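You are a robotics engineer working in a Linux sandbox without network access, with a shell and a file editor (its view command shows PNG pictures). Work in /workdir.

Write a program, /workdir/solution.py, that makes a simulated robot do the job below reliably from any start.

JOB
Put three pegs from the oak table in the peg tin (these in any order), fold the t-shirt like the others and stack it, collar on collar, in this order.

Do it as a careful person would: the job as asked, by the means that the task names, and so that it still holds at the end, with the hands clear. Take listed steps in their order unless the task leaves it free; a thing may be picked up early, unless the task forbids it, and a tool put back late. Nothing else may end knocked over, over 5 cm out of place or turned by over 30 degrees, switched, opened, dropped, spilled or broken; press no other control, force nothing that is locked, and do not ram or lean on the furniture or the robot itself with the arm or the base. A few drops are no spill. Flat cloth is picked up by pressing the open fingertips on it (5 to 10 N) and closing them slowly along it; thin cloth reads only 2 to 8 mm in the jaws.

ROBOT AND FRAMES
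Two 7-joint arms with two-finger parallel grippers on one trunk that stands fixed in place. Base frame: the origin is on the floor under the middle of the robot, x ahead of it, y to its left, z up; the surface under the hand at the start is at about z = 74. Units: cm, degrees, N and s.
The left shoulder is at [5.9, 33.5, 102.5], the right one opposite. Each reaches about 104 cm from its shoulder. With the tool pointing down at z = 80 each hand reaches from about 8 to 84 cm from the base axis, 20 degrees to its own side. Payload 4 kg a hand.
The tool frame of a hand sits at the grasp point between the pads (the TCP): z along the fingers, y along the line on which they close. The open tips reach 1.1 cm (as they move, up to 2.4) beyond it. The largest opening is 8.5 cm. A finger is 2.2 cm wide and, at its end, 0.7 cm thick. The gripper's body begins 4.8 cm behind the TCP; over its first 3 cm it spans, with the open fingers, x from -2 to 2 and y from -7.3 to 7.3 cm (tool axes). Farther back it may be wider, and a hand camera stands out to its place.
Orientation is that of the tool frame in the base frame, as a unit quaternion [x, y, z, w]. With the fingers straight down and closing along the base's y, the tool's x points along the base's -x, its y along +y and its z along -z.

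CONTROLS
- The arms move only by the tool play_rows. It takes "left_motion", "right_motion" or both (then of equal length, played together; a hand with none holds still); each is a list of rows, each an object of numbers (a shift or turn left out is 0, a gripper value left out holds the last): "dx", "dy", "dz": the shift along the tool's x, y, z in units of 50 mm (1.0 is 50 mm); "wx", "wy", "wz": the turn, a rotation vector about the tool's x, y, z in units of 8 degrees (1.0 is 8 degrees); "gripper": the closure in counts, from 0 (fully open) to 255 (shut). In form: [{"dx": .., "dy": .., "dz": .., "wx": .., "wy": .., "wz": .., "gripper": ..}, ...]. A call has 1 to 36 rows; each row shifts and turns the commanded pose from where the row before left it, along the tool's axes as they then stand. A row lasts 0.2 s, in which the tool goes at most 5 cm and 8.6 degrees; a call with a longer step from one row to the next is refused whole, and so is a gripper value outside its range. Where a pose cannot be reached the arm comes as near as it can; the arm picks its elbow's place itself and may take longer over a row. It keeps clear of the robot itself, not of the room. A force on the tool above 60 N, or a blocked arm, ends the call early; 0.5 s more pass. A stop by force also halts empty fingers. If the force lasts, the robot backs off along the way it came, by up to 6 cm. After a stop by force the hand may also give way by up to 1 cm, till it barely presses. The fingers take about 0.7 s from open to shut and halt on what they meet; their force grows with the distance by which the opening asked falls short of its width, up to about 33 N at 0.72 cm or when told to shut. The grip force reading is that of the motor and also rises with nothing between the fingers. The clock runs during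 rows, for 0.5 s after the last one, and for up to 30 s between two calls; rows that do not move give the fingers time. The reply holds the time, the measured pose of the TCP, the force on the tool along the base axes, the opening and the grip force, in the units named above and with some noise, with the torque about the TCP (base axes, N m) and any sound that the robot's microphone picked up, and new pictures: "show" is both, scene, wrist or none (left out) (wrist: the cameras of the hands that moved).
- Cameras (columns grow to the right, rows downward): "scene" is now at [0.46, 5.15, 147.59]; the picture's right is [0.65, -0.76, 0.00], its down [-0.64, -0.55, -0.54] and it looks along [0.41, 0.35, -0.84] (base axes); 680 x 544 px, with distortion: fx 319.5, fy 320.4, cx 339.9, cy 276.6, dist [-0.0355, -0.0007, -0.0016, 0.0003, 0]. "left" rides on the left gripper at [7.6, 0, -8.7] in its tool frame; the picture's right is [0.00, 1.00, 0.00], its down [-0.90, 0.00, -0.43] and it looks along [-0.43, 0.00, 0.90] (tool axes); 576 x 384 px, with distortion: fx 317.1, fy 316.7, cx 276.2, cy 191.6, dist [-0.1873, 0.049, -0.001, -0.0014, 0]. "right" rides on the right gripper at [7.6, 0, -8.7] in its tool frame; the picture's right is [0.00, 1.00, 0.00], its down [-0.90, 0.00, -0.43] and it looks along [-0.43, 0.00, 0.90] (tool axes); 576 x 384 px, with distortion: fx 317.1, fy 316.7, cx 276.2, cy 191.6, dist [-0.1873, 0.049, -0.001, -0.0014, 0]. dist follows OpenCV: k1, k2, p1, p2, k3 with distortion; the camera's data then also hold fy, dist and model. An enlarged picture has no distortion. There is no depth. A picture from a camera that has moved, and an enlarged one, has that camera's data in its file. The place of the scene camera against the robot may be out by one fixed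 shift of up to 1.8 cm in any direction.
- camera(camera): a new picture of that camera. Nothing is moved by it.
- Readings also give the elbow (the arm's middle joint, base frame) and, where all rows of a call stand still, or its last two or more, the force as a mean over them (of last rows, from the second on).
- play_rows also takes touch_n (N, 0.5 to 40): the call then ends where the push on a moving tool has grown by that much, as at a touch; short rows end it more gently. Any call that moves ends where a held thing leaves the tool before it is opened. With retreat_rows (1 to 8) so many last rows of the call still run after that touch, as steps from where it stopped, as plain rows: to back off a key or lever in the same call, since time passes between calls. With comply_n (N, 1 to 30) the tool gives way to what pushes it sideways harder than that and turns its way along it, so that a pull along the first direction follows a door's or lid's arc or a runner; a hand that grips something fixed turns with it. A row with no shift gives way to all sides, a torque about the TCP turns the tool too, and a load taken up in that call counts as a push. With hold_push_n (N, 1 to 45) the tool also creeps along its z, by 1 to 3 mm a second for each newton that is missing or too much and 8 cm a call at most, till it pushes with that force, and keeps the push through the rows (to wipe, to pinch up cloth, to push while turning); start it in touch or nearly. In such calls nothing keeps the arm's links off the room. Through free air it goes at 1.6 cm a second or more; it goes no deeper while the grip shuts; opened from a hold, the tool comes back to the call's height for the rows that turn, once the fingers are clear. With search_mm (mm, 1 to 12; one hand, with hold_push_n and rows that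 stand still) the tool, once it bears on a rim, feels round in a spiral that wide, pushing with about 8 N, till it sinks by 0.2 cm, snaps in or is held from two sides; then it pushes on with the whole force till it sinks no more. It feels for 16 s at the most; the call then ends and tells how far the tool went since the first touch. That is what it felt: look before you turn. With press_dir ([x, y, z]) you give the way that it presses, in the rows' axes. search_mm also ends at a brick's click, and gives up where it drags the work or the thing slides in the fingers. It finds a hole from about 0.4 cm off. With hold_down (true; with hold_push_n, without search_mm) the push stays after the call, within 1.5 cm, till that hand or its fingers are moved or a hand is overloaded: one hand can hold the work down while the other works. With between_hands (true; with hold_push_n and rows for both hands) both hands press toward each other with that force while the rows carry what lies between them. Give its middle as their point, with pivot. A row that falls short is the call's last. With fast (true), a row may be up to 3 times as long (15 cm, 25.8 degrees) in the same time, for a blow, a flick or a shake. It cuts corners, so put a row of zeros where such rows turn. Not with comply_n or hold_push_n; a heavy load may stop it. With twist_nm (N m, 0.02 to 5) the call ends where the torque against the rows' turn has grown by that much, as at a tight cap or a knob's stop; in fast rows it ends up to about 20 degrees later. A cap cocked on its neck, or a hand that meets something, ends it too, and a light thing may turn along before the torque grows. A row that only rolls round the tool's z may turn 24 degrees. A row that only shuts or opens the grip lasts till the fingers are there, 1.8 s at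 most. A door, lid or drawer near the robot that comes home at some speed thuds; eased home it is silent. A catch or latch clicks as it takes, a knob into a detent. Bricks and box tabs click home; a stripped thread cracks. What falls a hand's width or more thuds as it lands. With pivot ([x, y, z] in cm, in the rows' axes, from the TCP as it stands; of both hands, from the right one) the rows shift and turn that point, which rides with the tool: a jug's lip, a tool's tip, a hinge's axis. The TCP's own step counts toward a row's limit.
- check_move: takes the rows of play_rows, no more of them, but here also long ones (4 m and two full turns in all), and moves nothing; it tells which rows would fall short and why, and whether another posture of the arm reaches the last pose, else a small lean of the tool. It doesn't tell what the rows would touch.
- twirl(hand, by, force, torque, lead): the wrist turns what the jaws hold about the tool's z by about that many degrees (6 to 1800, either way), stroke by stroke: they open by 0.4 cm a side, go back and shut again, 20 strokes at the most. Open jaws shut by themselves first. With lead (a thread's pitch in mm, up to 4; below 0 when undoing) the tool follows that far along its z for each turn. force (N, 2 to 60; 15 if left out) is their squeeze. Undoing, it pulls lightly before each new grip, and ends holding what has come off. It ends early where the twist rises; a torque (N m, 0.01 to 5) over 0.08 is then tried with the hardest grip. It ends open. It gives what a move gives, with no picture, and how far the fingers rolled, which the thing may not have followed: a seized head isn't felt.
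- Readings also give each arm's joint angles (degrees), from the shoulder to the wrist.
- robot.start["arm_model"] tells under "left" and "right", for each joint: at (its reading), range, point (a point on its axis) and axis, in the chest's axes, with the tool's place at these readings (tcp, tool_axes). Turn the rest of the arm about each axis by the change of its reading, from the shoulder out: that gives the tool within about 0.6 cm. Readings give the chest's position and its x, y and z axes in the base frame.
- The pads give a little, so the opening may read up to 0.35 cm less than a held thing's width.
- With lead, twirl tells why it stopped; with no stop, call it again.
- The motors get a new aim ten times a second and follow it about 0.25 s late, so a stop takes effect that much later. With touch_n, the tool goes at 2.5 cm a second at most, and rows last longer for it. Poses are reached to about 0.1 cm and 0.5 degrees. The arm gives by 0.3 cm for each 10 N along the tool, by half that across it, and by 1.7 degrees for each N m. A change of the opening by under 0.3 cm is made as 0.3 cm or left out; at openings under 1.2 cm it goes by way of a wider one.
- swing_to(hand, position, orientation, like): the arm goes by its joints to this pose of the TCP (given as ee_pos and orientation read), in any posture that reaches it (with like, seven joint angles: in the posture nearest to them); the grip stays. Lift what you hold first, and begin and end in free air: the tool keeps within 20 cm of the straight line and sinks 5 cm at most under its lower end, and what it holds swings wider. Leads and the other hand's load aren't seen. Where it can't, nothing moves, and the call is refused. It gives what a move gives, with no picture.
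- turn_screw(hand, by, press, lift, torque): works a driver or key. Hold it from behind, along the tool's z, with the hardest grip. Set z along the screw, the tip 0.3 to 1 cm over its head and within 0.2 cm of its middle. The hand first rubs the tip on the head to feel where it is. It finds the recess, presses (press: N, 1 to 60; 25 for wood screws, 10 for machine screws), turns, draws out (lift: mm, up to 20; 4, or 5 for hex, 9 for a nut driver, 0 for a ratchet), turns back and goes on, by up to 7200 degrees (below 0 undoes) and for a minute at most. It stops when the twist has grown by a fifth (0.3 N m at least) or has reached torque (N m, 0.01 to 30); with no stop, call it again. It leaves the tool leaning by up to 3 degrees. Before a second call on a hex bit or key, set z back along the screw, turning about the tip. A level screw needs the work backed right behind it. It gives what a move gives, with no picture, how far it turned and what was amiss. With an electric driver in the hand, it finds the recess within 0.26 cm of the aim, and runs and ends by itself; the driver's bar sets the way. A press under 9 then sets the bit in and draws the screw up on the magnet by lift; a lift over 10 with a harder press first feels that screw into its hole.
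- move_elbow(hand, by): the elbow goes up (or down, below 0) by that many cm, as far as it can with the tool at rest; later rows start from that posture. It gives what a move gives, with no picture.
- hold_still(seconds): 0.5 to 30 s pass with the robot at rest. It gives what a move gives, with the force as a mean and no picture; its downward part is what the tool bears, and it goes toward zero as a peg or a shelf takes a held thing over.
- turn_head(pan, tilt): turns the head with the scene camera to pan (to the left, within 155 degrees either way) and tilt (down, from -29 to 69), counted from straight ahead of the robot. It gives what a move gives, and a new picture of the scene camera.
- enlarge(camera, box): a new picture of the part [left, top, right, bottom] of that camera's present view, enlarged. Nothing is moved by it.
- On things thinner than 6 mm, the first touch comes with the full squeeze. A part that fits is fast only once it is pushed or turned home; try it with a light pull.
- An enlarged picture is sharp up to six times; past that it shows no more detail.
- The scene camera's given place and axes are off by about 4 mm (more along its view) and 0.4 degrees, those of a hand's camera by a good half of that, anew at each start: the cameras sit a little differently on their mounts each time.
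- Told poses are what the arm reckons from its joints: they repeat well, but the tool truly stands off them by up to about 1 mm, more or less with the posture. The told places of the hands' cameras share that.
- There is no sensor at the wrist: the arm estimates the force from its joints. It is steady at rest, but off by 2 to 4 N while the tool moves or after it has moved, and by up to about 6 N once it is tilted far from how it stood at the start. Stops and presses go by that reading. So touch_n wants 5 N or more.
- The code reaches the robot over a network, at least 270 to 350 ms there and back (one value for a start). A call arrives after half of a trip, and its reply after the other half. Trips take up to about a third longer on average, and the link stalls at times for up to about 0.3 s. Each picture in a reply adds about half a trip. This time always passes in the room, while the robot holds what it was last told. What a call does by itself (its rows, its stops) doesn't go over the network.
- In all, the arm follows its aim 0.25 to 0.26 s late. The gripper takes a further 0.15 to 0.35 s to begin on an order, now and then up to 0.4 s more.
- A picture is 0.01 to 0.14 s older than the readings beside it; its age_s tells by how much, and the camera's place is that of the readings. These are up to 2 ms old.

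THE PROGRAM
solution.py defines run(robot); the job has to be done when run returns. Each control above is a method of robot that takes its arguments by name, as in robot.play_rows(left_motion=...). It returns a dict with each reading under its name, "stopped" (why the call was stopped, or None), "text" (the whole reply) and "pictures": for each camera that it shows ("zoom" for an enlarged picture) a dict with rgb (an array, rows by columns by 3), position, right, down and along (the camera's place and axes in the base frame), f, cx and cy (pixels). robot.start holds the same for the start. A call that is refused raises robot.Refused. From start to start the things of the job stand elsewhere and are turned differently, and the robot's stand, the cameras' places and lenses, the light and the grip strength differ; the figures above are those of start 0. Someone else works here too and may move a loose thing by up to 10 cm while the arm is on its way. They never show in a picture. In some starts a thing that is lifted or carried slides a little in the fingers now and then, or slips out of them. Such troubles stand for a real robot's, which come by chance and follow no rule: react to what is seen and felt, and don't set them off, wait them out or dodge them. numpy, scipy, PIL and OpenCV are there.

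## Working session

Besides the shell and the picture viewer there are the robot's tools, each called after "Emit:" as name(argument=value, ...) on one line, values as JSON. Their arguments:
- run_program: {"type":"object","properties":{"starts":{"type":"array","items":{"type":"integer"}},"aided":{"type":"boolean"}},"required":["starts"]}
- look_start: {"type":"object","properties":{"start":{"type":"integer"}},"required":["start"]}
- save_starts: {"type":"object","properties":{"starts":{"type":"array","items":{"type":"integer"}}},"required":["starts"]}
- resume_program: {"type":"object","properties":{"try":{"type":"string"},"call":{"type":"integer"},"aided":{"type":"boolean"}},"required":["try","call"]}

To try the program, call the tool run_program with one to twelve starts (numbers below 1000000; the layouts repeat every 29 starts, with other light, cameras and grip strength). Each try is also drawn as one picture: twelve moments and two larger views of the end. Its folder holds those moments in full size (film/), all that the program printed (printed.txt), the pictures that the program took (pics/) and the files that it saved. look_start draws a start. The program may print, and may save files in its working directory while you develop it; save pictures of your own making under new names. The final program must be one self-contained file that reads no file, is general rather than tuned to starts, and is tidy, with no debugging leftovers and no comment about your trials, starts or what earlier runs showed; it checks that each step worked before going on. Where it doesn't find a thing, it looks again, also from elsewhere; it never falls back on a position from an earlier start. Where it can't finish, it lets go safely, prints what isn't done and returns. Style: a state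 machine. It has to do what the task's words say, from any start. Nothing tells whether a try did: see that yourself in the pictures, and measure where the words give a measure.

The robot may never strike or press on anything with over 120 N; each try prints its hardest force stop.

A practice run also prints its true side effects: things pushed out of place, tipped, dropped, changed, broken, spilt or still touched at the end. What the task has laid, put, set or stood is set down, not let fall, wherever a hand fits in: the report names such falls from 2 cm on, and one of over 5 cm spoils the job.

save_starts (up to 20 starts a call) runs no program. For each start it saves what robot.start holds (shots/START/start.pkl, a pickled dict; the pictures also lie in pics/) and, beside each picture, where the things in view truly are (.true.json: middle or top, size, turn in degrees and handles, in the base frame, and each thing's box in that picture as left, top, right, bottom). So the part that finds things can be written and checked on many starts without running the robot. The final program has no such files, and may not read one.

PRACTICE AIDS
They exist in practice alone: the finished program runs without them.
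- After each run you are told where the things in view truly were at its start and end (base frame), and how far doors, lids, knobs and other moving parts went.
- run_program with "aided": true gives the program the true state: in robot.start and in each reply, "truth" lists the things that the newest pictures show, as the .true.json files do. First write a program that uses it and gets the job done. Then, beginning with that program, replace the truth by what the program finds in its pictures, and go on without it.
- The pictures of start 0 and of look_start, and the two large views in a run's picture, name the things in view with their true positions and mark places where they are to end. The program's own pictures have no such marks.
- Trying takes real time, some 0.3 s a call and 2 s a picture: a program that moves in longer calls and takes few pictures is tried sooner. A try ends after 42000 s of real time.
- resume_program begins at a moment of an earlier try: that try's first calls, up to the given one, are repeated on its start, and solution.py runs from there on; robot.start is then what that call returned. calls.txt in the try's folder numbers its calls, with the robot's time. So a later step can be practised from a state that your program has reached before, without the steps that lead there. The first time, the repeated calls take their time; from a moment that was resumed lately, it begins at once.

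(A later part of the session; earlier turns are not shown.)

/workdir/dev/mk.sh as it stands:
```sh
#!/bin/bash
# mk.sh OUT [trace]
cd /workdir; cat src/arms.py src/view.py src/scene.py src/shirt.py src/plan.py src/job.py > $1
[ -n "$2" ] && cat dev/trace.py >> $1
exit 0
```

```bash
cd /workdir && cat src/plan.py
```

```text
# ---------------------------------------------------------------- choosing hands, postures and places

OUT_OF_REACH = 4.0  # a pair of postures that costs more than this cannot be taken
PEG_LEANS = np.arange(-15.0, 50, 5)
STACK_SPAN = 11.3  # between the pinches on the strip's half line; its hanging ends become about twice as wide
PINCH_OPENING, WIDE_OPENING, RELEASE_OPENING = 4.0, 7.0, 3.0  # a pinch draws half its opening of cloth up between the fingers
PATTERN = np.concatenate([PLAN[::18, ::18][FLAT[::18, ::18] > 0] - PATTERN_AT, both_sides(HALF_OUTLINE)])

# Pinching postures by hand, and the line between them: its middle, its bearing toward the first hand, its length.
# A steady grip does not roll the hands, which would draw pleats in the cloth.
Grip = namedtuple("Grip", "postures middle angle span steady", defaults=(False,))
# The line's middle, bearing and height at each stop of its way; `back` is the bearing in which the cloth trails.
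Lay = namedtuple("Lay", "cost grip stops back")
# What each place on the table costs: for cloth that must lie flat, for other cloth, and for a hand.
Room = namedtuple("Room", "flat loose hands")


def peg_postures(hand, place, slant, steepest):
    """For each of PEG_LEANS, the easiest posture with the jaws across a peg at this place, give or take `slant`."""
    slants, flips = grid(np.linspace(-1, 1, 7), np.array([0.0, 180.0]))
    tip, out = above(place.centre, 0.3)[..., None, :], outward(hand, place.centre)[..., None, None]
    yaws = out + wrap(np.asarray(place.angle)[..., None, None] + flips + slants * slant - out)
    pointings = aim(yaws, PEG_LEANS[:, None])
    costs = sum(effort(hand, tip[..., None, :] + rise * UP, pointings, yaws) for rise in (0, 7)) / 2
    return cheapest(tip, pointings, yaws, costs + 0.7 * slants ** 2 + over(abs(PEG_LEANS[:, None]), 0, steepest))


def peg_carries(start, end, steepest):
    """By hand, the postures that pick a peg up and that put it down. The same lean at both keeps it level."""
    return {hand: (peg_postures(hand, start, 40, 50), peg_postures(hand, end, 0, steepest)) for hand in HANDS}


def carry_cost(carries):
    return np.min([pick.cost + put.cost for pick, put in carries.values()], axis=(0, -1))


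def best_carry(carries):
    hand = min(carries, key=lambda name: carry_cost({name: carries[name]}))
    lean = np.argmin(sum(posture.cost for posture in carries[hand]))
    return hand, *(Posture(posture.tip[0], posture.pointing[lean], posture.yaw[lean]) for posture in carries[hand])


def peg_way(hand, start, end, bare, heights):
    """Stations that carry a peg low and, where there is room, over bare wood, so that a slip does no harm.

    `bare` tells how far each place is from the cloth and the table's edges; `heights` how high the peg must be there.
    """
    first, last, shares = start.tip[:2], end.tip[:2], np.linspace(0, 1, 17)[:, None, None]
    vias = np.concatenate([PLAN[::16, ::16][bare[::16, ::16] > 3], [(first + last) / 2]])
    ways = np.concatenate([first + (vias - first) * shares[:-1], vias + (last - vias) * shares])
    steps, yaws = length(np.diff(ways, axis=0)), np.linspace(start.yaw, end.yaw, len(ways))
    risks = np.clip(8 - sample(bare, ways), 0, 12) / 2 + 3 * np.maximum(40 - length(ways - SHOULDER[hand][:2]), 0) / 10
    way = ways[:, (steps * (1 + risks[1:])).sum(axis=0).argmin()]
    tips, lean = above(way, ndimage.maximum_filter1d(sample(heights, way), 7)), np.degrees(np.arcsin(dot(end.pointing[:2], heading(end.yaw))))
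    return [{hand: hold_posture(hand, tip, yaw, wish=aim(yaw, lean))} for tip, yaw in zip(tips[:-1:4], yaws[:-1:4])] + [{hand: end._replace(tip=tips[-1])}]


def distances(top, pile, tin):
    """How far each place is from the table's edge, the pile and the tin."""
    return depth(top), *(-depth(filled(rectangle(*place, size))) for place, size in ((pile, PILE_SIZE + 2), (tin, TIN_SIZE)))


def blocked_spot(top, pile, tin):
    """The best spot to spread the shirt on, if the tin takes room from it that is needed; else None."""
    edge, to_pile, to_tin = distances(top, pile, tin)
    radii = np.min([edge, to_pile, *(110 - length(PLAN - SHOULDER[hand][:2]) for hand in HANDS)], axis=0)
    if np.minimum(radii, to_tin).max() > min(26.5, radii.max() - 2):
        return None
    return PLAN[np.unravel_index(radii.argmax(), radii.shape)]


def plan_slide(scene, tin, goals, costs, hands=HANDS):
    """The hand, its posture on a long wall of the tin and the shift that slide the tin, clear of the cloth, to the best of the goals."""
    to_cloth, shifts = -depth(scene.cloth()), goals - tin.centre
    ways, floor = np.linspace(0, 1, 21)[:, None, None] * shifts, np.stack(grid(*[np.linspace(-0.5, 0.5, 5)] * 2), axis=-1) * TIN_SIZE
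    gaps = sample(np.minimum(to_cloth, depth(scene.top) + 1), ways[..., None, :] + placed(floor, *tin)).min(axis=-1)
    costs, options = costs + 10 * (min(gaps[0, 0], 1.5) - gaps).max(axis=0).clip(0), []
    for hand, wall, flip, lean in product(hands, (0.5, -0.5), (0, 180), (-15, 0, 15, 30)):
        tip = above(tin.centre + wall * TIN_SIZE[1] * heading(tin.angle + 90), TIN_HEIGHT - 1.8)
        yaw = outward(hand, tip) + wrap(tin.angle + flip - outward(hand, tip))
        totals = costs + effort(hand, tip + with_z(ways[::10], 0), aim(yaw, lean), yaw).sum(axis=0) + (lean / 40) ** 2
        totals += (4 - sample(to_cloth, tip[:2] + ways).min(axis=0)).clip(0)
        options.append((totals.min(), hand, Posture(tip, aim(yaw, lean), yaw), shifts[totals.argmin()]))
    cost, *best = min(options, key=lambda option: option[0])
    if cost > 15:
        raise Trouble("there is no clear way for the tin")
    return best


def make_room(top, pile, tin):
    edge, to_pile, to_tin = distances(top, pile, tin)
    return Room(over(-edge, -5, -1.5) + over(-to_tin, -6, -2) + over(-to_pile, -3, 0),
                over(-edge, -3, 4) + over(-to_tin, -5, -1) + over(-to_pile, -2, 8),
                over(-edge, -4, -2) + over(-np.minimum(to_pile, to_tin), -7, -4))


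def take(order, first, second, skew):
    """The grip of these hands on two places, or of one hand on the first place with the second toward the cloth."""
    if len(order) == 1:
        angle = bearing(first - second) + 90
        return Grip({order[0]: pinch_posture(order[0], above(first, 0), angle, skew)}, first, angle, 0.0)
    tips, angle = dict(zip(order, (above(first, 0), above(second, 0)))), bearing(first - second)
    postures = {hand: pinch_posture(hand, tips[hand], angle, skew, partner(tips, hand)) for hand in order}
    return Grip(postures, (first + second) / 2, angle, length(first - second))


def grips(first, second, skew, orders=(HANDS, HANDS[::-1])):
    """The grips on two places that are in reach."""
    options = [take(order, first, second, skew) for order in orders]
    return [grip for grip in options if total(grip.postures) < OUT_OF_REACH]


def grip_cost(room, places, skew):
    """The cost of pinching pairs of places."""
    first, second = np.moveaxis(places, -2, 0)
    reach = np.minimum(*(total(take(order, first, second, skew).postures) for order in (HANDS, HANDS[::-1])))
    return np.minimum(reach + sample(room.hands, places).sum(axis=-1), 30)


def station(grip, middle, angle, height, wish=None):
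    """The hands' postures with their line at a place, bearing and height."""
    tips = {hand: above(middle + way * grip.span / 2 * heading(angle), height) for hand, way in zip(grip.postures, (1, -1))}
    return {hand: hold_posture(hand, tips[hand], p.yaw + angle - grip.angle, partner(tips, hand), wish, roll(p.pointing, p.yaw) if grip.steady else None)
            for hand, p in grip.postures.items()}


def trailing(back):
    """Fingers that point back at the cloth they draw, so that the pinched edge falls forward when let go."""
    return aim(back, 26)


def best_lay(grip, stops, back, cost):
    """The easiest of several ways, given side by side in the arrays."""
    stops = [(middle + np.zeros((len(cost), 2)), angle + np.zeros(len(cost)), height) for middle, angle, height in stops]
    back = back + np.zeros(len(cost))
    for stop in stops[:-2]:
        cost = cost + 0.6 * total(station(grip, *stop))
    cost = cost + total(grip.postures) + total(station(grip, *stops[-1], trailing(back)))
    best = cost.argmin()
    return Lay(cost[best], grip, [(middle[best], angle[best], height) for middle, angle, height in stops], back[best])


def cheapest_plan(plans):
    return min(plans, key=lambda plan: plan.cost, default=None)


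def hung(points, first, second):
    """Places of the pattern as they hang from two of its places: down from their line, and along it toward the first."""
    offsets, along = np.asarray(points) - (first + second) / 2, unit(first - second)
    return np.stack([abs(dot(offsets, across(along))) - PINCH_OPENING / 2, dot(offsets, along)], axis=-1)


def laid(middle, angle, back, points):
    """Where hanging places come to lie, once they are drawn out behind the hands' line."""
    points = np.asarray(points)
    return middle[..., None, :] + points[:, :1] * heading(back)[..., None, :] + points[:, 1:] * heading(angle)[..., None, :]


def spread(grip, room, cloth, sides, ahead, flat=()):
    """Plan to hang the cloth from a grip and to draw it out on the table.

    `cloth` are its hanging places and `flat` those that must come to lie flat; `sides` are the sides of the hands' line
    on which it may trail; ahead(lying) is the cost of going on, where lying(places) tells where hanging places end.
    """
    drop, ends = cloth[:, 0].max(), [grip.span / 2, -grip.span / 2]
    shoulders = np.array([SHOULDER[hand][:2] for hand in (list(grip.postures) * 2)[:2]] * 2)

    def fitting(middle, angle, back):
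        lying = partial(laid, middle, angle, back)
        places = ((room.loose, cloth), (room.flat, flat), (room.hands, list(product((-2, 4), ends))))
        return sum(sample(field, lying(points)).max(axis=-1) for field, points in places if len(points)) + 0.2 * ((angle - grip.angle) / 90) ** 2

    def best_of(middle, angle, back):
        start = middle + (drop + 4) * heading(back)
        stops = [(grip.middle, grip.angle, 9), (0.55 * grip.middle + 0.45 * start, 0.6 * grip.angle + 0.4 * angle, 0.75 * drop),
                 (start, angle, drop + 3), ((start + middle) / 2, angle, drop / 2 + 1.5), (middle + 4 * heading(back), angle, 3.5),
                 (middle, angle, 1.0)]
        return best_lay(grip, stops, back, fitting(middle, angle, back) + ahead(partial(laid, middle, angle, back)))

    places = PLAN[::16, ::16][room.hands[::16, ::16] < 1]
    index, turn, side = grid(np.arange(len(places)), np.arange(-120.0, 121, 15), sides)
    ways = places[index], grip.angle + turn, grip.angle + turn + 90 * side
    reach = length(laid(*ways, list(product((0, drop + 4), ends))) - shoulders)
    rough = fitting(*ways) + (over(reach, 70, 98) + over(reach, 40, 20)).mean(axis=-1)
    chosen = np.argsort(rough)[:max((rough < rough.min() + 2.5).sum(), 200)]
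    coarse = best_of(*(values[chosen[::len(chosen) // 350 + 1]] for values in ways))
    x, y, turn = grid(*[np.linspace(-1, 1, 5)] * 3)
    return best_of(coarse.stops[-1][0] + 3 * np.stack([x, y], axis=-1), coarse.stops[-1][1] + 10 * turn, coarse.back + 10 * turn)


def tuck(grip, inward):
    """Plan to lift a fold line till the side beyond it hangs, and to lay the line down again over that side."""
    stops = [(grip.middle + shift * heading(inward), grip.angle, height) for shift, height in ((5, 8), (14.5, 16), (8, 9), (2, 3), (-0.5, 1))]
    return best_lay(grip, stops, inward, np.zeros(1))


def stack_grip(middle, collar, pile, flips=((0.0, 180.0),) * 2):
    """A grip on a strip's half line, as upright as can be; `collar` is the bearing of its collar end."""
    order = HANDS if dot(heading(pile.angle), pile.centre) > 0 else HANDS[::-1]
    tips = {hand: above(middle + way * STACK_SPAN / 2 * heading(collar + 90), 0) for hand, way in zip(order, (1, -1))}
    postures = {hand: pinch_posture(hand, tips[hand], collar + 90, 8, partner(tips, hand), 22, flip) for hand, flip in zip(order, flips)}
    return Grip(postures, middle, collar + 90, STACK_SPAN, steady=True)


def stack(grip, pile):
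    """Plan to hang the strip by its half line and to draw it over the pile from the collar's end."""
    angle, back = grip.angle + wrap(pile.angle + 90 - grip.angle), heading(pile.angle)
    end, short = pile.centre - (SHIRT_LENGTH / 4 - WIDE_OPENING / 2 + 0.3) * back, np.arange(0.0, 6)
    run, hang = (24.5 - short)[:, None], PILE_HEIGHT + SHIRT_LENGTH / 2
    stops = [(grip.middle, grip.angle, 14), (grip.middle, grip.angle, hang),
             ((grip.middle + end + run * back) / 2, (grip.angle + angle) / 2, hang), (end + run * back, angle, hang - 0.5),
             (end + np.minimum(run, 23) * back, angle, hang - 3), (end + 13 * back, angle, PILE_HEIGHT + 12),
             (end + 2.5 * back, angle, PILE_HEIGHT + 3.5), (end, angle, PILE_HEIGHT + 1.8)]
    return best_lay(grip, stops, pile.angle, 0.4 * short)


# ---- the ways to hang the shirt, and what each leaves to do

def fan(outline_half):
    """Hanging places all over a shape, given by its half width at some distances down."""
    downs, shares = grid(np.linspace(0, outline_half[-1][0], 11), np.linspace(-1, 1, 9))
    return np.stack([downs, shares * np.interp(downs, *np.transpose(outline_half))], axis=-1)


def plan_cone(grip, room):
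    """From one end the shirt hangs as a cone, whose other end is a corner."""
    def ahead(lying):
        return np.mean([grip_cost(room, lying([[0, 0], [48, aside]]), 45) for aside in (-7, 7)], axis=0)

    return spread(grip, room, fan([[0, 4], [18, 11], [38, 16], [50, 13]]), (1, -1), ahead)


def plan_pair(grip, room):
    """Between two ends the shirt hangs as a triangle, or by its sleeves."""
    def ahead(lying):
        return np.mean([grip_cost(room, lying([[0, way * 24], [32, way * 7]]), 45) for way in (1, -1)], axis=0)

    return spread(grip, room, fan([[0, 27], [14, 24], [28, 20], [38, 12]]), (1, -1), ahead)


def fold_pinches(side):
    """The places of the pattern that are pinched for a side's fold: at the shoulder and at the hem."""
    return np.array([[43.5, side * FOLD_LINE], [2.0, side * FOLD_LINE]])


def collar_bearing(lying, ends):
    hem, collar = np.moveaxis(lying(hung([[0, 0], [SHIRT_LENGTH, 0]], *ends)), -2, 0)
    return bearing(collar - hem)


def plan_edge(grip, room, pile, ends, trail):
    """Between two neighbouring corners, `ends` in the pattern, the shirt hangs flat. The side that hung lowest is best folded first."""
    def ahead(lying):
        folds = [grip_cost(room, lying(hung(fold_pinches(side), *ends)), 25) + 1.5 * (side * ends[:, 1] > 0).all() for side in (1, -1)]
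        return np.minimum(*folds) + over(abs(wrap(collar_bearing(lying, ends) - pile.angle)), 30, 150)

    return spread(grip, room, hung(PATTERN, *ends), (trail,), ahead)


def plan_first_side(grip, room, pile, side):
    """Hung by a fold line and drawn out again, the shirt comes to lie on the side beyond that line."""
    ends = fold_pinches(side)

    def ahead(lying):
        collar, half = collar_bearing(lying, ends), lying(hung([[SHIRT_LENGTH / 2, 0]], *ends))[..., 0, :]
        strip = total(stack_grip(half, collar, pile).postures) + (wrap(collar - pile.angle) / 60) ** 2
        return grip_cost(room, lying(hung(fold_pinches(-side), *ends)), 25) + np.minimum(strip, 30)

    strip = np.stack(grid(np.linspace(0, SHIRT_LENGTH - 2, 10), np.linspace(-0.5, 0.5, 5) * FOLD_WIDTH), axis=-1)
    return spread(grip, room, hung(PATTERN, *ends), (-side,), ahead, hung(strip, *ends))
```

```bash
cd /workdir && sed -n 1,290p src/job.py
```

```text
# ---------------------------------------------------------------- the job

TWO_LAYERS, FOUR_LAYERS = 0.2, 0.52  # the least that the jaws read with so many layers of the cloth in them
PUSH, ARM_STIFFNESS = 7.0, 33.0
MOST_STEPS, MOST_PINCHES = 90, 40
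# A corner of the pattern: where it is pinched, a place out beyond it, and how far from there it is still that corner.
Corner = namedtuple("Corner", "pinch beyond leeway")
HEM = {side: Corner(np.array([1.7, 15.6 * side]), np.array([-3, 20.3 * side]), 7) for side in (1, -1)}
SLEEVE = {side: Corner(np.array([36.5, 24 * side]), np.array([39.5, 30.5 * side]), 18) for side in (1, -1)}
# The pairs of corners to hang the shirt by, each with a cost: the hem tends to roll up, the shoulders to flop over.
EDGES = ((SLEEVE[1], HEM[1], 0), (SLEEVE[-1], HEM[-1], 0), (HEM[1], HEM[-1], 2), (SLEEVE[1], SLEEVE[-1], 4))


def raised(postures, height):
    """The postures drawn back till the lowest corners of the fingertips are at a height."""
    return {hand: p._replace(tip=p.tip + p.pointing * (height + 1.1 * length(p.pointing[:2])) / p.pointing[2]) for hand, p in postures.items()}


def shortfall(opening):
    """How much less far the fingers reach at an opening than when they are nearly shut."""
    return np.interp(opening, [4, 5, 6, 7, 8.5], [0, 0.15, 0.35, 0.62, 1.15])


class Job(Arms):
    """A state machine: each state is a method that does one step, or checks the last, and returns the next state."""

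    def __init__(self, robot):
        super().__init__(robot)
        self.head = self.scene = self.table = self.tin = self.tin_home = self.pile = self.room = None
        self.correction = np.zeros(3)
        self.pegs_in, self.peg_searches, self.not_pegs, self.hidden_pegs = 0, 0, [], []
        self.holding, self.last_lay, self.second_side, self.target = (), None, None, None
        self.pinches = self.misses = self.pairs = self.hangs = self.tin_misses = self.slides = 0
        self.stacked = False

    def run(self):
        self.work_from(self.survey)
        self.work_from(self.return_tin)
        with suppress(Trouble):
            self.park()
        if self.pegs_in < 3:
            print(f"Not done: only {self.pegs_in} of the three pegs are in the tin.")
        if not self.stacked:
            print("Not done: the t-shirt is not folded neatly on the pile.")
        if self.tin_home:
            print("Not done: the tin is not back in its place.")

    def work_from(self, state):
        troubles = 0
        for _ in range(MOST_STEPS):
            try:
                state, troubles = state(), 0
            except Trouble as trouble:
                print(f"{state.__name__}: {trouble}")
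                state, troubles = self.recover(state, trouble), troubles + 1
            if state is None or troubles > 6:
                return

    # ---- looking

    def zoom(self, points, margin):
        pixels = View(self.head, self.correction).pixels(points)
        size = self.head["rgb"].shape[1::-1]
        box = np.clip([pixels.min(axis=0) - margin, pixels.max(axis=0) + margin], 0, size)
        return View(self.call("enlarge", camera="scene", box=box.round().astype(int).ravel().tolist())["pictures"]["zoom"], self.correction)

    def turn_head(self, place):
        tilt = np.degrees(np.arctan2(73, length(place) - 10))
        self.head = self.call("turn_head", pan=float(bearing(place)), tilt=float(tilt))["pictures"]["scene"]

    def look(self):
        """Take the hands out of the way and see how everything lies now."""
        self.park()
        self.scene = Scene(self.zoom(above(rectangle(self.table, 0.0, TABLE_SIZE), 0), 12), self.table)
        self.note_tin(self.scene.tin())
        self.pile = self.scene.pile(self.pile) or self.pile
        if self.tin is None or self.pile is None:
            raise OutOfSight("the tin or the pile is not in sight")
        self.room = make_room(self.scene.top, self.pile, self.tin)

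    def note_tin(self, tin):
        """Keep the tin's new place, with its ends named as before."""
        if tin is not None:
            self.tin = tin if self.tin is None else Place(tin.centre, self.tin.angle + wrap(tin.angle - self.tin.angle, 180))

    def shirt(self, height):
        self.look()
        loose = pieces(self.scene.white & (depth(self.scene.covered(self.pile, PILE_SIZE + 2, PILE_HEIGHT)) < -1), 100)
        if not loose:
            raise OutOfSight("no loose shirt is in sight")
        return Shirt(self.scene, loose[0], height, self.room.hands < 1.5)

    def wrist_view(self, hand):
        return View(self.call("camera", camera=hand)["pictures"][hand])

    def look_down(self, place, height):
        """Take a hand's camera over a place. Tells which hand that is."""
        ways = {hand: outward(hand, place) for hand in HANDS}
        postures = {hand: hold_posture(hand, above(place - 0.35 * height * heading(way), height), way, wish=aim(way, 24)) for hand, way in ways.items()}
        hand = min(HANDS, key=lambda name: postures[name].cost + length(place - SHOULDER[name][:2]) / 50)
        self.park()
        self.move(self.arcs({hand: postures[hand]}, 8.5) + [{hand: postures[hand]}], 1.5)
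        return hand

    def survey(self):
        """Find the table, and turn the head to it."""
        for hand in HANDS:
            self.reset(hand)
        for pan in (0.0, 25.0, -25.0):
            self.turn_head(60 * heading(pan))
            self.turn_head(find_table(View(self.head)))
            self.table = find_table(View(self.head))
            scene = Scene(View(self.head), self.table)
            if scene.tin() and scene.pile():
                break
        self.look()
        return self.calibrate

    def calibrate(self):
        """Find where the head's camera truly is from where it sees the fingertips."""
        eye, places = self.scene.view.position, PLAN[::8, ::8][depth(self.scene.bare())[::8, ::8] > 6.5]
        tips = eye + (above(places, 0) - eye) * (1 - 15 / (eye[2] - TABLE))
        unclear = [peg.centre for peg in self.visible_pegs()] + [self.scene.view.behind(self.tip(hand)) for hand in HANDS]
        goals = {}
        for hand in HANDS:
            ways = bearing(places) - 80 * SIDE[hand]
            costs = effort(hand, tips, aim(ways, 30), ways) + length(places - self.table - [0, 30 * SIDE[hand]]) / 20
            costs += sum(over(length(places - place), 15, 11) for place in unclear)
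            best = np.argmin(costs + sum(over(length(tips - goal.tip), 35, 22) for goal in goals.values()))
            goals[hand] = Posture(tips[best], aim(ways[best], 30), ways[best])
        self.move(self.arcs(goals, 0.0) + [goals], 1.5)
        rays = [fingertip_ray(self.zoom(self.tip(hand)[None], 56), self.tip(hand), self.axes(hand)) for hand in HANDS]
        sideways = np.concatenate([np.eye(3) - np.outer(ray, ray) for ray in rays] + [0.05 * np.eye(3)])
        misses = np.concatenate([sideways[3 * index:][:3] @ (self.tip(hand) - eye) for index, hand in enumerate(HANDS)] + [np.zeros(3)])
        shift = np.linalg.lstsq(sideways, misses, rcond=None)[0]
        if length(shift) > 3.4 or length(sideways @ shift - misses) > 0.55:
            raise Trouble("the fingertips were not seen where they could be")
        self.correction = self.correction + shift
        self.table = find_table(View(self.head, self.correction))
        return self.move_peg

    # ---- pegs

    def visible_pegs(self):
        found = find_pegs(self.scene.view, self.scene.bare(), 0.11)
        return [peg for peg in found if sum(length(peg.centre - place) < 3 for place in self.not_pegs) < 2]

    def slot(self):
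        return Place(self.tin.centre + (-2.1, 2.1, 0)[self.pegs_in] * heading(self.tin.angle + 90), self.tin.angle)

    def peg_goal(self, peg):
        """The tin or, where no one hand reaches both, a place on the way at which the other hand takes the peg over."""
        if carry_cost(peg_carries(peg, self.slot(), 28)) < OUT_OF_REACH:
            return self.slot(), True
        places = PLAN[::20, ::20][depth(self.scene.bare())[::20, ::20] > 7]
        index, angles = grid(np.arange(len(places)), np.arange(0.0, 180, 30))
        stops = Place(places[index], angles)
        best = np.argmin(carry_cost(peg_carries(peg, stops, 50)) + carry_cost(peg_carries(stops, self.slot(), 28)))
        return Place(stops.centre[best], angles[best]), False

    def pegs_below(self, hand, place):
        """The pegs that a hand's camera shows near a place."""
        view = self.wrist_view(hand)
        return find_pegs(view, (self.scene.bare() | Scene(view, self.table).bare()) & (length(PLAN - place) < 14), 0.18)

    def move_peg(self):
        self.look()
        pegs, self.hidden_pegs = self.hidden_pegs + self.visible_pegs(), []
        if self.pegs_in == 3 or not pegs and self.peg_searches >= 2:
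            return self.make_way
        if not pegs:
            return self.search_pegs
        goal, home = self.peg_goal(pegs[0])
        hand, pick, put = best_carry(peg_carries(pegs[0], goal, 28 if home else 50))
        self.move(self.arcs({hand: pick._replace(tip=pick.tip + 15 * UP)}, 5.0), 1.5)
        near = [peg for peg in self.pegs_below(hand, pegs[0].centre) if length(peg.centre - pegs[0].centre) < 3]
        if not near:
            self.not_pegs.append(pegs[0].centre)
            raise Trouble("the hand's camera shows no peg there")
        _, pick, put = best_carry({hand: peg_carries(near[0], goal, 28 if home else 50)[hand]})
        there = self.way(hand, pick, put)
        self.take_peg(hand, pick)
        try:
            self.move(there)
            self.put_peg(hand, self.over_tin(hand, put) if home else put)
        except Trouble:
            if self.opening(hand) > 0.7:
                self.move(self.way(hand, self.posture(hand), pick))
                self.put_peg(hand, pick)
            raise
        self.pegs_in += home
        return self.move_peg

    def way(self, hand, start, end):
        cloth = self.scene.cloth()
        heap = cloth & ~self.scene.covered(self.pile, PILE_SIZE + 4, PILE_HEIGHT)
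        heights = np.maximum(np.interp(depth(heap), [-7, -3, 3], [5.5, 9, 16]), 8.5 * (depth(cloth | self.scene.tin_mask) > -8))
        return peg_way(hand, start, end, np.minimum(depth(self.scene.top) + 1, -depth(cloth)), heights)

    def take_peg(self, hand, pick):
        down = pick._replace(tip=pick.tip + 1.1 * length(pick.pointing[:2]) * UP)
        self.move([{hand: down._replace(tip=down.tip + rise * UP)} for rise in (7, 2.5)])
        if self.move([{hand: down}], 0.2, touch_n=12) and self.tip(hand)[2] > down.tip[2] + 0.6:
            raise Trouble("a finger came down on something")
        self.grip([hand], 0)
        if not 0.7 < self.opening(hand) < 2.3:
            self.let_go([hand])
            raise Trouble("the jaws missed the peg")

    def over_tin(self, hand, put):
        """The posture over the peg's place in the tin, as the hand's camera finds it or, failing that twice, the head's."""
        for _ in range(3):
            before, tin = self.slot(), tin_below(self.wrist_view(hand), self.tin)
            if tin is None:
                break
            self.note_tin(tin)
            yaw = put.yaw + self.tin.angle - before.angle
            put = Posture(above(self.slot().centre, 0), Rotation.from_euler("z", yaw - put.yaw, degrees=True).apply(put.pointing), yaw)
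            if length(self.slot().centre - before.centre) < 2.5:
                return put
            self.move([{hand: put._replace(tip=above(put.tip, 9))}])
        self.tin_misses += 1
        if self.tin_misses < 2:
            raise Trouble("the tin is not under the hand")
        return put

    def put_peg(self, hand, put):
        self.move([{hand: put._replace(tip=above(put.tip, height))} for height in (7.5, 6)])
        self.move([{hand: put._replace(tip=above(put.tip, -0.2))}], 0.15, touch_n=7)
        if self.opening(hand) < 0.7 or self.tip(hand)[2] > TABLE + 4.2:
            raise Trouble("the peg did not come down in its place")
        self.grip([hand], 2.6)
        self.move([{hand: put._replace(tip=above(put.tip, 8))}])

    def search_pegs(self):
        """Look with a hand's camera at the places that the heap, the pile and the tin hide from the head."""
        self.peg_searches += 1
        for thing in [*pieces(self.scene.white, 100), self.scene.tin_mask]:
            for place in sorted(PLAN[thing], key=length)[-1:]:
                self.hidden_pegs = self.pegs_below(self.look_down(place, 22), place)[:1]
                if self.hidden_pegs:
                    self.peg_searches -= 1
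                    return self.move_peg
        return self.move_peg

    # ---- the tin

    def make_way(self):
        """If the tin leaves too little room to spread the shirt, slide it aside."""
        self.look()
        spot = blocked_spot(self.scene.top, self.pile, self.tin)
        if spot is None or self.slides >= 3:
            return self.unfold
        goals = PLAN[::5, ::5][self.scene.top[::5, ::5]]
        self.slide_tin(goals, (52 - length(goals - spot)).clip(0) / 4 + length(goals - self.tin.centre) / 50)
        return self.make_way

    def return_tin(self):
        if self.tin_home is None:
            return None
        self.look()
        if length(self.tin.centre - self.tin_home.centre) < 2:
            self.tin_home = None
        elif self.slides < 8:
            self.slide_tin(self.tin_home.centre[None], 0)
            return self.return_tin
        return None

    def slide_tin(self, goals, costs):
        """Take the tin by a wall and slide it to the best of some places."""
        self.slides += 1
        hand, grip, _ = plan_slide(self.scene, self.tin, goals, costs)
        self.move(self.arcs({hand: grip._replace(tip=grip.tip + 13 * UP)}, 3.6), 1.5)
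        self.move([{hand: grip._replace(tip=above(self.tin.centre, 9))}])
        self.note_tin(tin_below(self.wrist_view(hand), self.tin))
        _, grip, shift = plan_slide(self.scene, self.tin, goals, costs, [hand])
        self.move([{hand: grip._replace(tip=grip.tip + rise * UP)} for rise in (6, 3)])
        if self.move([{hand: grip}], 0.2, touch_n=8):
            raise Trouble("a finger came down on the tin")
        self.tin_home, self.tin = self.tin_home or self.tin, self.tin._replace(centre=self.tin.centre + shift)
        try:
            self.grip([hand], 0)
            self.move([{hand: grip._replace(tip=grip.tip + with_z(shift, 0.1))}], 0.4)
        finally:
            self.grip([hand], 3)
        self.move([{hand: self.posture(hand)._replace(tip=self.tip(hand) + 6 * UP)}])

    # ---- handling cloth
```

```bash
cd /workdir && sed -n 291,560p src/job.py; cat dev/trace.py
```

```text
    def pinch(self, grip, thickness, opening=PINCH_OPENING, least=TWO_LAYERS, tries=2):
        """Take the cloth at a grip's places. A hand whose jaws then read less than `least` tries again."""
        self.pinches += 1
        self.move(self.arcs({hand: p._replace(tip=p.tip + 15 * UP) for hand, p in grip.postures.items()}, opening), 1.5)
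        self.move([raised(grip.postures, 6), raised(grip.postures, thickness)])
        weak = grip.postures
        for attempt in range(tries):
            self.press(weak, opening)
            self.shut(weak, opening, attempt > 0)
            weak = {hand: posture for hand, posture in weak.items() if self.opening(hand) < least}
            if not weak:
                self.holding, self.misses, self.last_lay = tuple(grip.postures), 0, None
                return
            self.move([{hand: p._replace(opening=opening) for hand, p in raised(weak, rise).items()} for rise in (0.3, 0.5, 0.7, 0.9, thickness)])
        self.let_go(tuple(grip.postures))
        self.misses += 1
        raise Trouble("a pinch took too little cloth")

    def press(self, postures, opening):
        """Press the open fingertips on the cloth."""
        free = {hand: self.now[hand + "_contact_force"][2] for hand in postures}
        self.move([raised(postures, -shortfall(opening))], 0.15)
        for _ in range(3):
            lacks = {hand: PUSH - (self.now[hand + "_contact_force"][2] - free[hand]) for hand in postures}
            if all(-8 < lack < 3.5 for lack in lacks.values()):
                break
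            self.call("play_rows", **{hand + "_motion": [{"dz": lack / ARM_STIFFNESS / 5}] for hand, lack in lacks.items()})

    def shut(self, hands, opening, patient):
        """Close the fingertips slowly along the cloth, and rise as they grow longer. Rows that do not stir wait for the fingers."""
        step, stir, waits = (1.0, 0.0, 0) if patient else (0.67, 0.02, 3)
        widths = np.maximum(opening - step * np.arange(1, opening / step + 1 + waits), 0)
        rises = shortfall(np.minimum(widths + 2.5 * step, opening)) - shortfall(np.minimum(widths + 1.5 * step, opening))
        rows = [{"gripper": closure(width), "dz": -rise / 5, "dx": stir * (-1) ** index} for index, (width, rise) in enumerate(zip(widths, rises))]
        self.call("play_rows", **{hand + "_motion": rows for hand in hands})

    def let_go(self, hands, stations=()):
        """Follow the stations, open the fingers at the last and back them out."""
        last = stations[-1] if stations else {hand: self.posture(hand) for hand in hands}
        out = [{hand: p._replace(tip=p.tip - back * p.pointing + rise * UP, opening=RELEASE_OPENING) for hand, p in last.items()}
               for back, rise in ((0, 0.1), (0, 0.2), (0, 0.3), (0, 0.4), (3.5, 0.4), (4, 4.5))]
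        self.move([*stations, *out])
        self.holding = ()

    def hang_and_lay(self, plan, taut=0.0):
        """Lift the pinched cloth till it hangs, part the hands till it is taut or `taut` long, and lay it down."""
        grip, up, down = plan.grip, plan.stops[:-3], plan.stops[-3:]
        self.move([station(grip, *stop) for stop in up], 1.5)
        if taut > grip.span + 1:
            felt = self.move([station(grip._replace(span=taut), *up[-1])], 0.3, touch_n=5)
            grip = grip._replace(span=length(self.tip("left") - self.tip("right")) - 1.0 * felt)
        self.lay(plan._replace(grip=grip, stops=down))

    def lay(self, plan):
        """Take the pinched cloth along a planned way, and let go at its end."""
        grip, stops = plan.grip, plan.stops
        stations = [station(grip, *stop) for stop in stops[:-2]] + [station(grip, *stop, trailing(plan.back)) for stop in stops[-2:]]
        for hand, posture in stations[-1].items():
            lowest = abs(tool_axes(posture).as_matrix()[2, :2]) @ [1.1, RELEASE_OPENING / 2 + 0.7]
            stations[-1][hand] = posture._replace(tip=posture.tip + max(lowest - 0.6, 0) * UP)
        try:
            self.let_go(self.holding, stations)
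        except Trouble:
            if max(length(self.tip(hand) - posture.tip) for hand, posture in stations[-1].items()) > 8:
                raise
            self.let_go(self.holding, stations[-1:])
        self.last_lay = plan

    def hold_at(self, shirt, end, margin=1.9):
        """Where to pinch the cloth by a place on its edge: farther in after each miss."""
        return shirt.inside(end, margin + 0.7 * self.misses)

    # ---- spreading the shirt

    def unfold(self):
        """Choose the next move toward a shirt that lies flat with its front up and one side folded under."""
        if self.pinches >= MOST_PINCHES:
            return None
        shirt = self.shirt(0.4)
        if self.pegs_in < 3 and self.visible_pegs():
            return self.move_peg
        if shirt.place and self.hangs < 6:
            if shirt.face_up and self.fold_first_side(shirt):
                return self.fold_second_side
            if self.lay_by_edge(shirt):
                return self.unfold
        self.hangs = 0
        if self.last_lay is None or self.pairs >= 4 or self.misses > 1 or not self.lay_by_pair(shirt):
            self.lay_by_end(shirt)
        return self.unfold

    def lay_by_end(self, shirt):
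        """Hang the shirt from one end: what hangs lowest is then a corner."""
        reachable = (grips(self.hold_at(shirt, end), shirt.centre, 45, [(hand,) for hand in HANDS]) for end in shirt.ends())
        plan = cheapest_plan(plan_cone(grip, self.room) for grip in next(filter(None, reachable), []))
        if plan is None:
            raise Trouble("the shirt is out of reach")
        self.pinch(plan.grip, 1.6)
        self.hang_and_lay(plan)
        self.pairs = 0

    def lay_by_pair(self, shirt):
        """Hang the shirt between an end that was held and the one that hung lowest. Tells whether it could."""
        back, aside, one_hand = heading(self.last_lay.back), heading(self.last_lay.stops[-1][1]), len(self.last_lay.grip.postures) == 1
        for way in (0,) if one_hand else (1, -1) if self.pairs == 1 else (-1, 1):
            held = shirt.extreme(way * aside - 0.6 * back)
            lowest = shirt.ring[length(shirt.ring - held).argmax()] if one_hand else shirt.extreme(back)
            options = grips(self.hold_at(shirt, held), self.hold_at(shirt, lowest), 45) if length(held - lowest) > 24 else []
            plan = cheapest_plan(plan_pair(grip._replace(span=grip.span + 4), self.room) for grip in options)
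            if plan:
                self.pinch(plan.grip, 1.8)
                self.hang_and_lay(plan._replace(grip=plan.grip._replace(span=plan.grip.span - 5)), plan.grip.span + 6)
                self.pairs += 1
                return True
        return False

    def lay_by_edge(self, shirt):
        """Hang the shirt by two neighbouring corners and lay it out front up. Tells whether it could."""
        options = []
        for *corners, cost in EDGES:
            ends = np.array([corner.pinch for corner in corners])
            first, second = places = np.array([self.hold_at(shirt, end, 1.6) for end in shirt.at([corner.beyond for corner in corners])])
            cost += 2 * over(length(places - shirt.at(ends)) / [corner.leeway for corner in corners], 0.4, 1).sum()
            if self.last_lay and length(places.mean(axis=0) - self.last_lay.stops[-1][0]) < 8:
                cost += 2
            trail = np.sign(dot(across(first - second), shirt.centre - first)) * (1 if shirt.face_up else -1)
            options += [(cost, grip, ends, trail) for grip in grips(first, second, 45) if cost < 12 and grip.span > 24]
        best, taut = None, 0
        for cost, grip, ends, trail in sorted(options, key=lambda option: option[0] + total(option[1].postures)):
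            if best is None or cost + total(grip.postures) + 1.5 < best.cost:
                plan = plan_edge(grip, self.room, self.pile, ends, trail)
                if best is None or plan.cost + cost < best.cost:
                    best, taut = plan._replace(cost=plan.cost + cost), length(ends[0] - ends[1]) + 1.5
        if best:
            self.pinch(best.grip, 1.4)
            self.hang_and_lay(best, taut)
            self.hangs += 1
        return best is not None

    # ---- folding

    def fold_grips(self, shoulder, hem):
        """The grips on a fold line, a little in from its ends."""
        inward = unit(shoulder - hem) * (1 + 0.3 * self.misses)
        return grips(shoulder - 2.3 * inward, hem + 1.9 * inward, 25)

    def fold_first_side(self, shirt):
        """Fold one side under, and lay the shirt where the rest can be done. Tells whether it could."""
        lines = {side: shirt.fold_line(side) for side in (1, -1)}
        plans = [(plan_first_side(grip, self.room, self.pile, side), side) for side, line in lines.items() if line for grip in self.fold_grips(*line)]
        plan, side = min(plans, key=lambda option: option[0].cost, default=(None, 0))
        if plan is None or plan.cost > min(7 + 2.5 * self.hangs, 14.5):
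            return False
        self.pinch(plan.grip, 1.2)
        self.hang_and_lay(plan, length(np.subtract(*fold_pinches(side))) + 2.5)
        self.hangs, self.second_side = self.hangs + 1, -side
        return True

    def folded_edges(self, shirt):
        """Where the cloth's two long edges lie, station by station from the hem to the shoulder."""
        middle, angle, _ = self.last_lay.stops[-1]
        line = placed(np.linspace([-18, 0], [17, 0], 15), middle + 9 * heading(self.last_lay.back), angle)
        if sample(shirt.field, line).min() < 1:
            raise Trouble("the shirt does not lie where it was laid")
        return np.array([shirt.crossing(point, heading(self.last_lay.back)) for point in line]).transpose(1, 0, 2)

    def fold_second_side(self):
        shirt, inward = self.shirt(1.0), heading(self.last_lay.back)
        crease, far_side = self.folded_edges(shirt)
        hem, shoulder, crooked = straight(crease)
        flat = shirt.place and shirt.face_up and shirt.fold_line(self.second_side)
        if crooked > 1.8 or np.ptp(length(far_side - crease)[:7]) > 2.5 or not flat:
            raise Trouble("the first side fold is not straight, or the rest is not flat")
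        along = unit(shoulder - hem)
        inward = across(along) * np.sign(dot(across(along), inward))
        uneven = dot(placed([[SHIRT_LENGTH - 2.5, 0]], *shirt.collar(self.second_side))[0] - shoulder, inward) - FOLD_WIDTH / 2
        if abs(uneven) > 1.9:
            raise Trouble(f"the collar would lie {abs(uneven):.1f} cm from the middle")
        hem, shoulder = shirt.crossing((shoulder + hem) / 2 + (FOLD_WIDTH - SECOND_CREASE + 0.5 * uneven) * inward, along)
        plan = cheapest_plan(tuck(grip._replace(span=grip.span + 1), bearing(-inward)) for grip in self.fold_grips(shoulder, hem))
        if plan is None:
            raise Trouble("the second side is out of reach")
        self.pinch(plan.grip, 1.2)
        self.lay(plan)
        return self.fold_onto_pile

    def fold_onto_pile(self):
        shirt = self.shirt(1.2)
        edges = self.folded_edges(shirt)
        hem, shoulder, crooked = straight(edges.mean(axis=0))
        widths, along = length(edges[0] - edges[1]), unit(shoulder - hem)
        if crooked > 1.5 or abs(np.median(widths) - FOLD_WIDTH) > 1.5 or widths.max() > FOLD_WIDTH + 2.7:
            raise Trouble(f"the strip is {widths.min():.1f} to {widths.max():.1f} cm wide")
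        ends = shirt.crossing((hem + shoulder) / 2, along)[0], shirt.extreme(along)
        sides = shirt.crossing(hem + (dot(np.mean(ends, axis=0) - hem, along) + 0.5) * along, across(along))
        self.target = self.pile_from_above().pile_below(self.pile) or self.pile
        self.park()
        plan = cheapest_plan(stack(stack_grip(sides.mean(axis=0), bearing(along), self.target, flips), self.target)
                             for flips in product(([0.0], [180.0]), repeat=2))
        if total(plan.grip.postures) > 2 * OUT_OF_REACH:
            raise Trouble("the strip is out of reach")
        self.pinch(plan.grip, 2.2, WIDE_OPENING, FOUR_LAYERS, 4)
        self.lay(plan)
        return self.check_stack

    def pile_from_above(self):
        """What a hand's camera shows over the pile, without the rows of the picture that hold the fingers."""
        hand = self.look_down(self.pile.centre, 35)
        view = self.wrist_view(hand)
        view.rgb[int(view.pixels(self.tip(hand))[1]) - 10:] = 0
        return Scene(view, self.table)

    def check_stack(self):
        """See that the shirt keeps to the pile's edges and to its size. If it does not, it is folded anew."""
        overhangs = self.pile_from_above().overhangs(self.target)
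        self.stacked = overhangs.max() < 2.0 and overhangs.sum(axis=0).max() < 2.5
        if self.stacked:
            return None
        print(f"The shirt stands out past the pile by {overhangs.max():.1f} cm.")
        return self.take_off_pile if self.pinches < MOST_PINCHES - 12 else None

    def take_off_pile(self):
        """Take the shirt from the top of the pile, and lay it out on the table again."""
        options = grips(self.pile.centre, self.pile.centre + heading(self.pile.angle), 45, [(hand,) for hand in HANDS])
        plan = cheapest_plan(plan_cone(grip, self.room) for grip in options)
        if plan is None:
            raise Trouble("the pile is out of reach")
        on_top = {hand: p._replace(tip=above(p.tip, PILE_HEIGHT + 0.6)) for hand, p in plan.grip.postures.items()}
        self.pinch(plan.grip._replace(postures=on_top), 2.5)
        self.hang_and_lay(plan._replace(stops=[(*plan.stops[0][:2], 30), *plan.stops[1:]]))
        self.target, self.pairs, self.hangs = None, 0, 0
        return self.unfold

    # ---- troubles

    def recover(self, state, trouble):
        """Put down what the hands still hold, and choose the state to go on from."""
        if isinstance(trouble, OutOfSight):
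            return self.take_off_pile if self.target else self.survey
        if not self.holding:
            return state if 0 < self.misses < 3 or state not in (self.fold_second_side, self.fold_onto_pile) else self.unfold
        self.pairs = self.hangs = 0
        with suppress(Trouble):
            self.lay_by_one_hand()
        if self.holding:
            self.grip(self.holding, RELEASE_OPENING)
            self.holding = ()
        return self.unfold

    def lay_by_one_hand(self):
        """Lay the hanging shirt out with the hand that holds it best, once the other one is out of the way."""
        hand = max(self.holding, key=lambda name: (self.opening(name) > 0.08, name == "left"))
        if self.opening(hand) < 0.08 or self.tip(hand)[2] < TABLE + 8:
            return
        for other in set(self.holding) - {hand}:
            self.grip([other], RELEASE_OPENING)
            self.move(self.arcs({other: self.parking(other)}), 1.5)
        now, self.holding = self.posture(hand), (hand,)
        plan = plan_cone(Grip({hand: now}, now.tip[:2], now.yaw, 0.0), self.room)
        self.hang_and_lay(plan._replace(stops=plan.stops[1:]))


def run(robot):
    Job(robot).run()


# ---- development only: log every call
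import time as _time, pickle as _pickle
_LOG=open('log.txt','w');_T0=_time.time();_N=[0]
def log(*a): print(*a,file=_LOG,flush=True)
_plain=Arms.call
def _traced(self,control,**k):
    r=_plain(self,control,**k);_N[0]+=1
    if any(p for p in r.get('pictures',{}).values()):
        _pickle.dump(dict(self.now,pictures=r['pictures'],job={a:(tuple(b) if isinstance(b,Place) else b) for a,b in vars(self).items() if a in('table','tin','pile','correction')}),open(f'st{_N[0]:03d}.pkl','wb'))
    n=len(k.get('left_motion',k.get('right_motion',[])))
    if 'left_ee_pos' in r and control not in('enlarge','camera'):
        log(f"#{_N[0]} {control}{n or ''} {[a for a in k if not a.endswith('motion')] if n else ''} t={r['t']} real={_time.time()-_T0:.0f}",*[f"{h[0]}:{self.tip(h).round(1).tolist()} ln{np.degrees(np.arccos(min(1,-self.axes(h).apply(UP)[2]))):.0f} j3={r[h+'_joint angles'][2]:.0f} F{r[h+'_contact_force']} o{r[h+'_opening']}" for h in HANDS if not n or h+'_motion' in k],(r['stopped'] or '')[:70])
        ex=[l for l in r['text'].split('\n') if l and not l.startswith(('t:','left_','right_','chest','head','left joints','right joints','stopped in'))]
        if ex: log('    ',ex)
    else:
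        log(f"#{_N[0]} {control}")
        for t in r.get('truth',[]) if control=='enlarge' and self.pegs_in==3 else []:
            if 'own_corners' in t: log('   TRUE',t['own_corners'],t['neck'],t.get('lies_open'),t.get('top_z'))
    return r
Arms.call=_traced
def _fmt(x):
    if isinstance(x,(np.ndarray,float,np.floating)): return np.round(np.asarray(x,float),1).tolist()
    if isinstance(x,Grip): return ('/'.join(h[0] for h in x.postures),_fmt(x.middle),_fmt(x.angle),_fmt(x.span),_fmt(total(x.postures)))
    if isinstance(x,Lay): return ('cost',_fmt(x.cost),'end',_fmt(x.stops[-1]),'back',_fmt(x.back))
    if isinstance(x,(tuple,list)): return [_fmt(a) for a in x]
    return getattr(x,'__name__',x if isinstance(x,(int,str,bool,type(None))) else '.')
def _watch(cls,name,before):
    f=getattr(cls,name)
    def g(self,*a,**k):
        if before: log(f'== {name}',*[_fmt(x) for x in a if isinstance(x,(Grip,Lay))])
        t=_time.process_time()
        try: r=f(self,*a,**k)
        except Trouble as e: log(f'!! {name}: {e}');raise
        if not before: log(f'   {name}{_fmt([x for x in a if isinstance(x,int)]) if cls is Shirt else ""} ->',_fmt(r),f'{_time.process_time()-t:.1f}s')
        if name=='calibrate': log('   correction',_fmt(self.correction),'table',_fmt(self.table))
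        if name in('check_stack','unfold','make_way','return_tin'): log('   tin',_fmt(self.tin),'pile',_fmt(self.pile))
        return r
    g.__name__=name;setattr(cls,name,g)
for _n in 'make_way return_tin slide_tin survey calibrate move_peg search_pegs unfold pinch lay hang_and_lay take_off_pile lay_by_end lay_by_pair lay_by_edge fold_first_side fold_second_side fold_onto_pile check_stack recover'.split():
    if hasattr(Job,_n): _watch(Job,_n,True)
for _n in 'match fold_line'.split(): _watch(Shirt,_n,False)
for _n in 'pile_below overhangs'.split(): _watch(Scene,_n,False)
_edges=Job.folded_edges
def _logged_edges(self,shirt):
    e=_edges(self,shirt);log('   widths',_fmt(length(e[0]-e[1])),'crooked',_fmt(straight(e[0])[2]),_fmt(straight(e.mean(axis=0))[2]));return e
Job.folded_edges=_logged_edges
_watch(Job,'visible_pegs',False)
MOST_PINCHES=13
_check=Job.check_stack
def check_stack(self):
    r=_check(self);log('STACKED',self.stacked)
    return None
Job.check_stack=check_stack
_let_go=Job.let_go
def _split(self,hands,stations=()):
    if len(stations)==8:
        self.move(stations[:4]);self.zoom(np.array([self.tip(h)+[0,0,z] for h in HANDS for z in(0,-28)]),70);stations=stations[4:]
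    _let_go(self,hands,stations)
Job.let_go=_split
```

```bash
cd /workdir && cat dev/load.py dev/creases.py dev/packet2.py dev/mkres.py; ls runs | tail -50 | tr '\n' ' '; nproc; free -g | head -2
```

```text
import sys,glob,json,pickle,cv2,numpy as np,os
def pic(f):
    c=json.load(open(f[:-4]+'.json'));c['rgb']=cv2.imread(f)[...,::-1].copy();return c
def build(*names):
    g={}
    exec(''.join(open(f'/workdir/src/{n}.py').read() for n in names),g);return g
def sheet(ims,cols):
    H=max(i.shape[0] for i in ims);W=max(i.shape[1] for i in ims);ims=[np.pad(i,((0,H-i.shape[0]),(0,W-i.shape[1]),(0,0))) for i in ims]
    ims=ims+[ims[0]*0]*(-len(ims)%cols);return np.vstack([np.hstack(ims[i:i+cols]) for i in range(0,len(ims),cols)])
def label(im,t): im=np.ascontiguousarray(im);cv2.putText(im,str(t),(3,13),0,.45,(0,255,255),1);return im
"""creases.py RUNS: where the creases land against the pinch lines and the true middle line."""
import sys,re,ast;sys.path.insert(0,'/workdir/dev')
from replay import *
for d in sys.argv[1:]:
    state=None;ev=[];look=None
    for l in open(d+'/log.txt'):
        m=re.match(r'#(\d+) enlarge',l)
        if m: look=int(m[1])
        if l.startswith('== fold_'): state=l.split()[1]
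        if l.startswith(('== unfold','== lay_by')): state=None
        if l.startswith('== pinch') and state: ev.append([state,look,ast.literal_eval(l[9:])])
        if l.startswith("== lay (") and state and ev: ev[-1].append(ast.literal_eval(l[7:]))
    for a,b,c in zip(ev,ev[1:],ev[2:]):
        if [a[0],b[0],c[0]]!=['fold_first_side','fold_second_side','fold_onto_pile'] or len(b)<4: continue
        out=[]
        for e,prev in((b,a),(c,b)):
            j=Replay(f'{d}/st{e[1]:03d}.pkl');sh=j.shirt(1.0 if e is b else 1.2);p=prev[3];j.last_lay=Lay(0,None,[(np.array(p[3][0]),p[3][1],1)],p[5])
            E=j.folded_edges(sh);W=[t for t in j.st.get('truth',[]) if t['name']=='white t-shirt'];out.append((E,np.array(W[0]['neck'][:2]) if W else np.full(2,np.nan),heading(p[5])))
        (E1,n1,inw),(E2,n2,inw2)=out
        off=lambda p,line:float(dot(p-straight(line)[0],across(unit(straight(line)[1]-straight(line)[0])))*np.sign(dot(across(straight(line)[1]-straight(line)[0]),inw)))
        pin=np.array(b[2][1]);w=length(E2[0]-E2[1])
        print(d[5:],'neck-crease1 %.1f'%off(n1,E1[0]),'pinch2-crease1 %.1f'%off(pin,E1[0]),'width med %.1f'%np.median(w),'ends',w[[1,7,-2]].round(1),'neck from crease1 %.1f crease2 %.1f'%(off(n2,E2[1]),-off(n2,E2[0])))
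"""packet2.py RUNS: the last picture of the packet, in the true pile's frame, with the true corners."""
from load import *
globals().update(build('arms','view'))
from packet import top
ims=[]
for d in sys.argv[1:]:
    last=None
    for f in sorted(glob.glob(d+'/st*.pkl')):
        s=pickle.load(open(f,'rb'));k,p=list(s['pictures'].items())[0]
        if k in HANDS and p['position'][2]>112: last=s,p
    s,p=last;T=[t for t in s['truth'] if t['name']=='folded white t-shirt'];W=[t for t in s['truth'] if t['name']=='white t-shirt'][0]
    t=max(T,key=lambda t:t['centre'][2]);c,a=np.array(t['centre'][:2]),t['yaw']+90.
    rel=lambda q:placed(np.array(q)[...,:2].reshape(-1,2)-c,np.zeros(2),-a).round(1).tolist()
    print(d[5:],'corners',rel(W['corners']),'own',rel(W['own_corners']),'neck',rel(W['neck']),'top',W['top_z'])
    ims.append(label(top(View(p),c,a,5.0,px=11),d[5:]))
cv2.imwrite('tmp/a.png',sheet(ims,min(3,len(ims))))
"""mkres.py RUN [python lines]: solution.py that goes on from the look at the strip; prints the call to resume from."""
import sys,re,ast,pickle,os,numpy as np
d=sys.argv[1];L=open(d+'/log.txt').read().split('\n')
i=max(k for k,l in enumerate(L) if l=='== fold_onto_pile');lay=ast.literal_eval([l for l in L[:i] if l.startswith('== lay (')][-1][7:])
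n=int(next(re.match(r'#(\d+)',l)[1] for l in L[i:] if re.match(r'#\d+ enlarge',l)))
j=pickle.load(open(f'{d}/st{n:03d}.pkl','rb'))['job'];f=lambda a:np.asarray(a,float).tolist()
S=dict(table=f(j['table']),correction=f(j['correction']),tin=(f(j['tin'][0]),f(j['tin'][1])),pile=(f(j['pile'][0]),f(j['pile'][1])),middle=lay[3][0],angle=lay[3][1],back=lay[5])
os.system('dev/mk.sh solution.py 1')
open('solution.py','a').write(f'\n_S={S}\n'+open('dev/from_strip.py').read()+'\n'.join(sys.argv[2:])+'\n');print('call',n-1)
013_start41 013_start43 013_start48 014_start41 014_start48 014_start58 014_start59 014_start60 014_start62 014_start63 014_start64 014_start67 014_start68 014_start69 014_start71 015_start110 015_start116 015_start74 015_start75 015_start76 015_start78 015_start80 015_start81 015_start82 015_start84 015_start85 015_start86 016_start30 016_start35 016_start39 016_start51 016_start52 016_start70 017_start36 018_start36 019_start117 019_start120 019_start122 019_start126 019_start130 019_start139 020_start146 020_start147 020_start150 020_start151 020_start154 020_start163 020_start167 020_start168 021_start154 2
               total        used        free      shared  buff/cache   available
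Mem:               3           0           3           0           0           3
```

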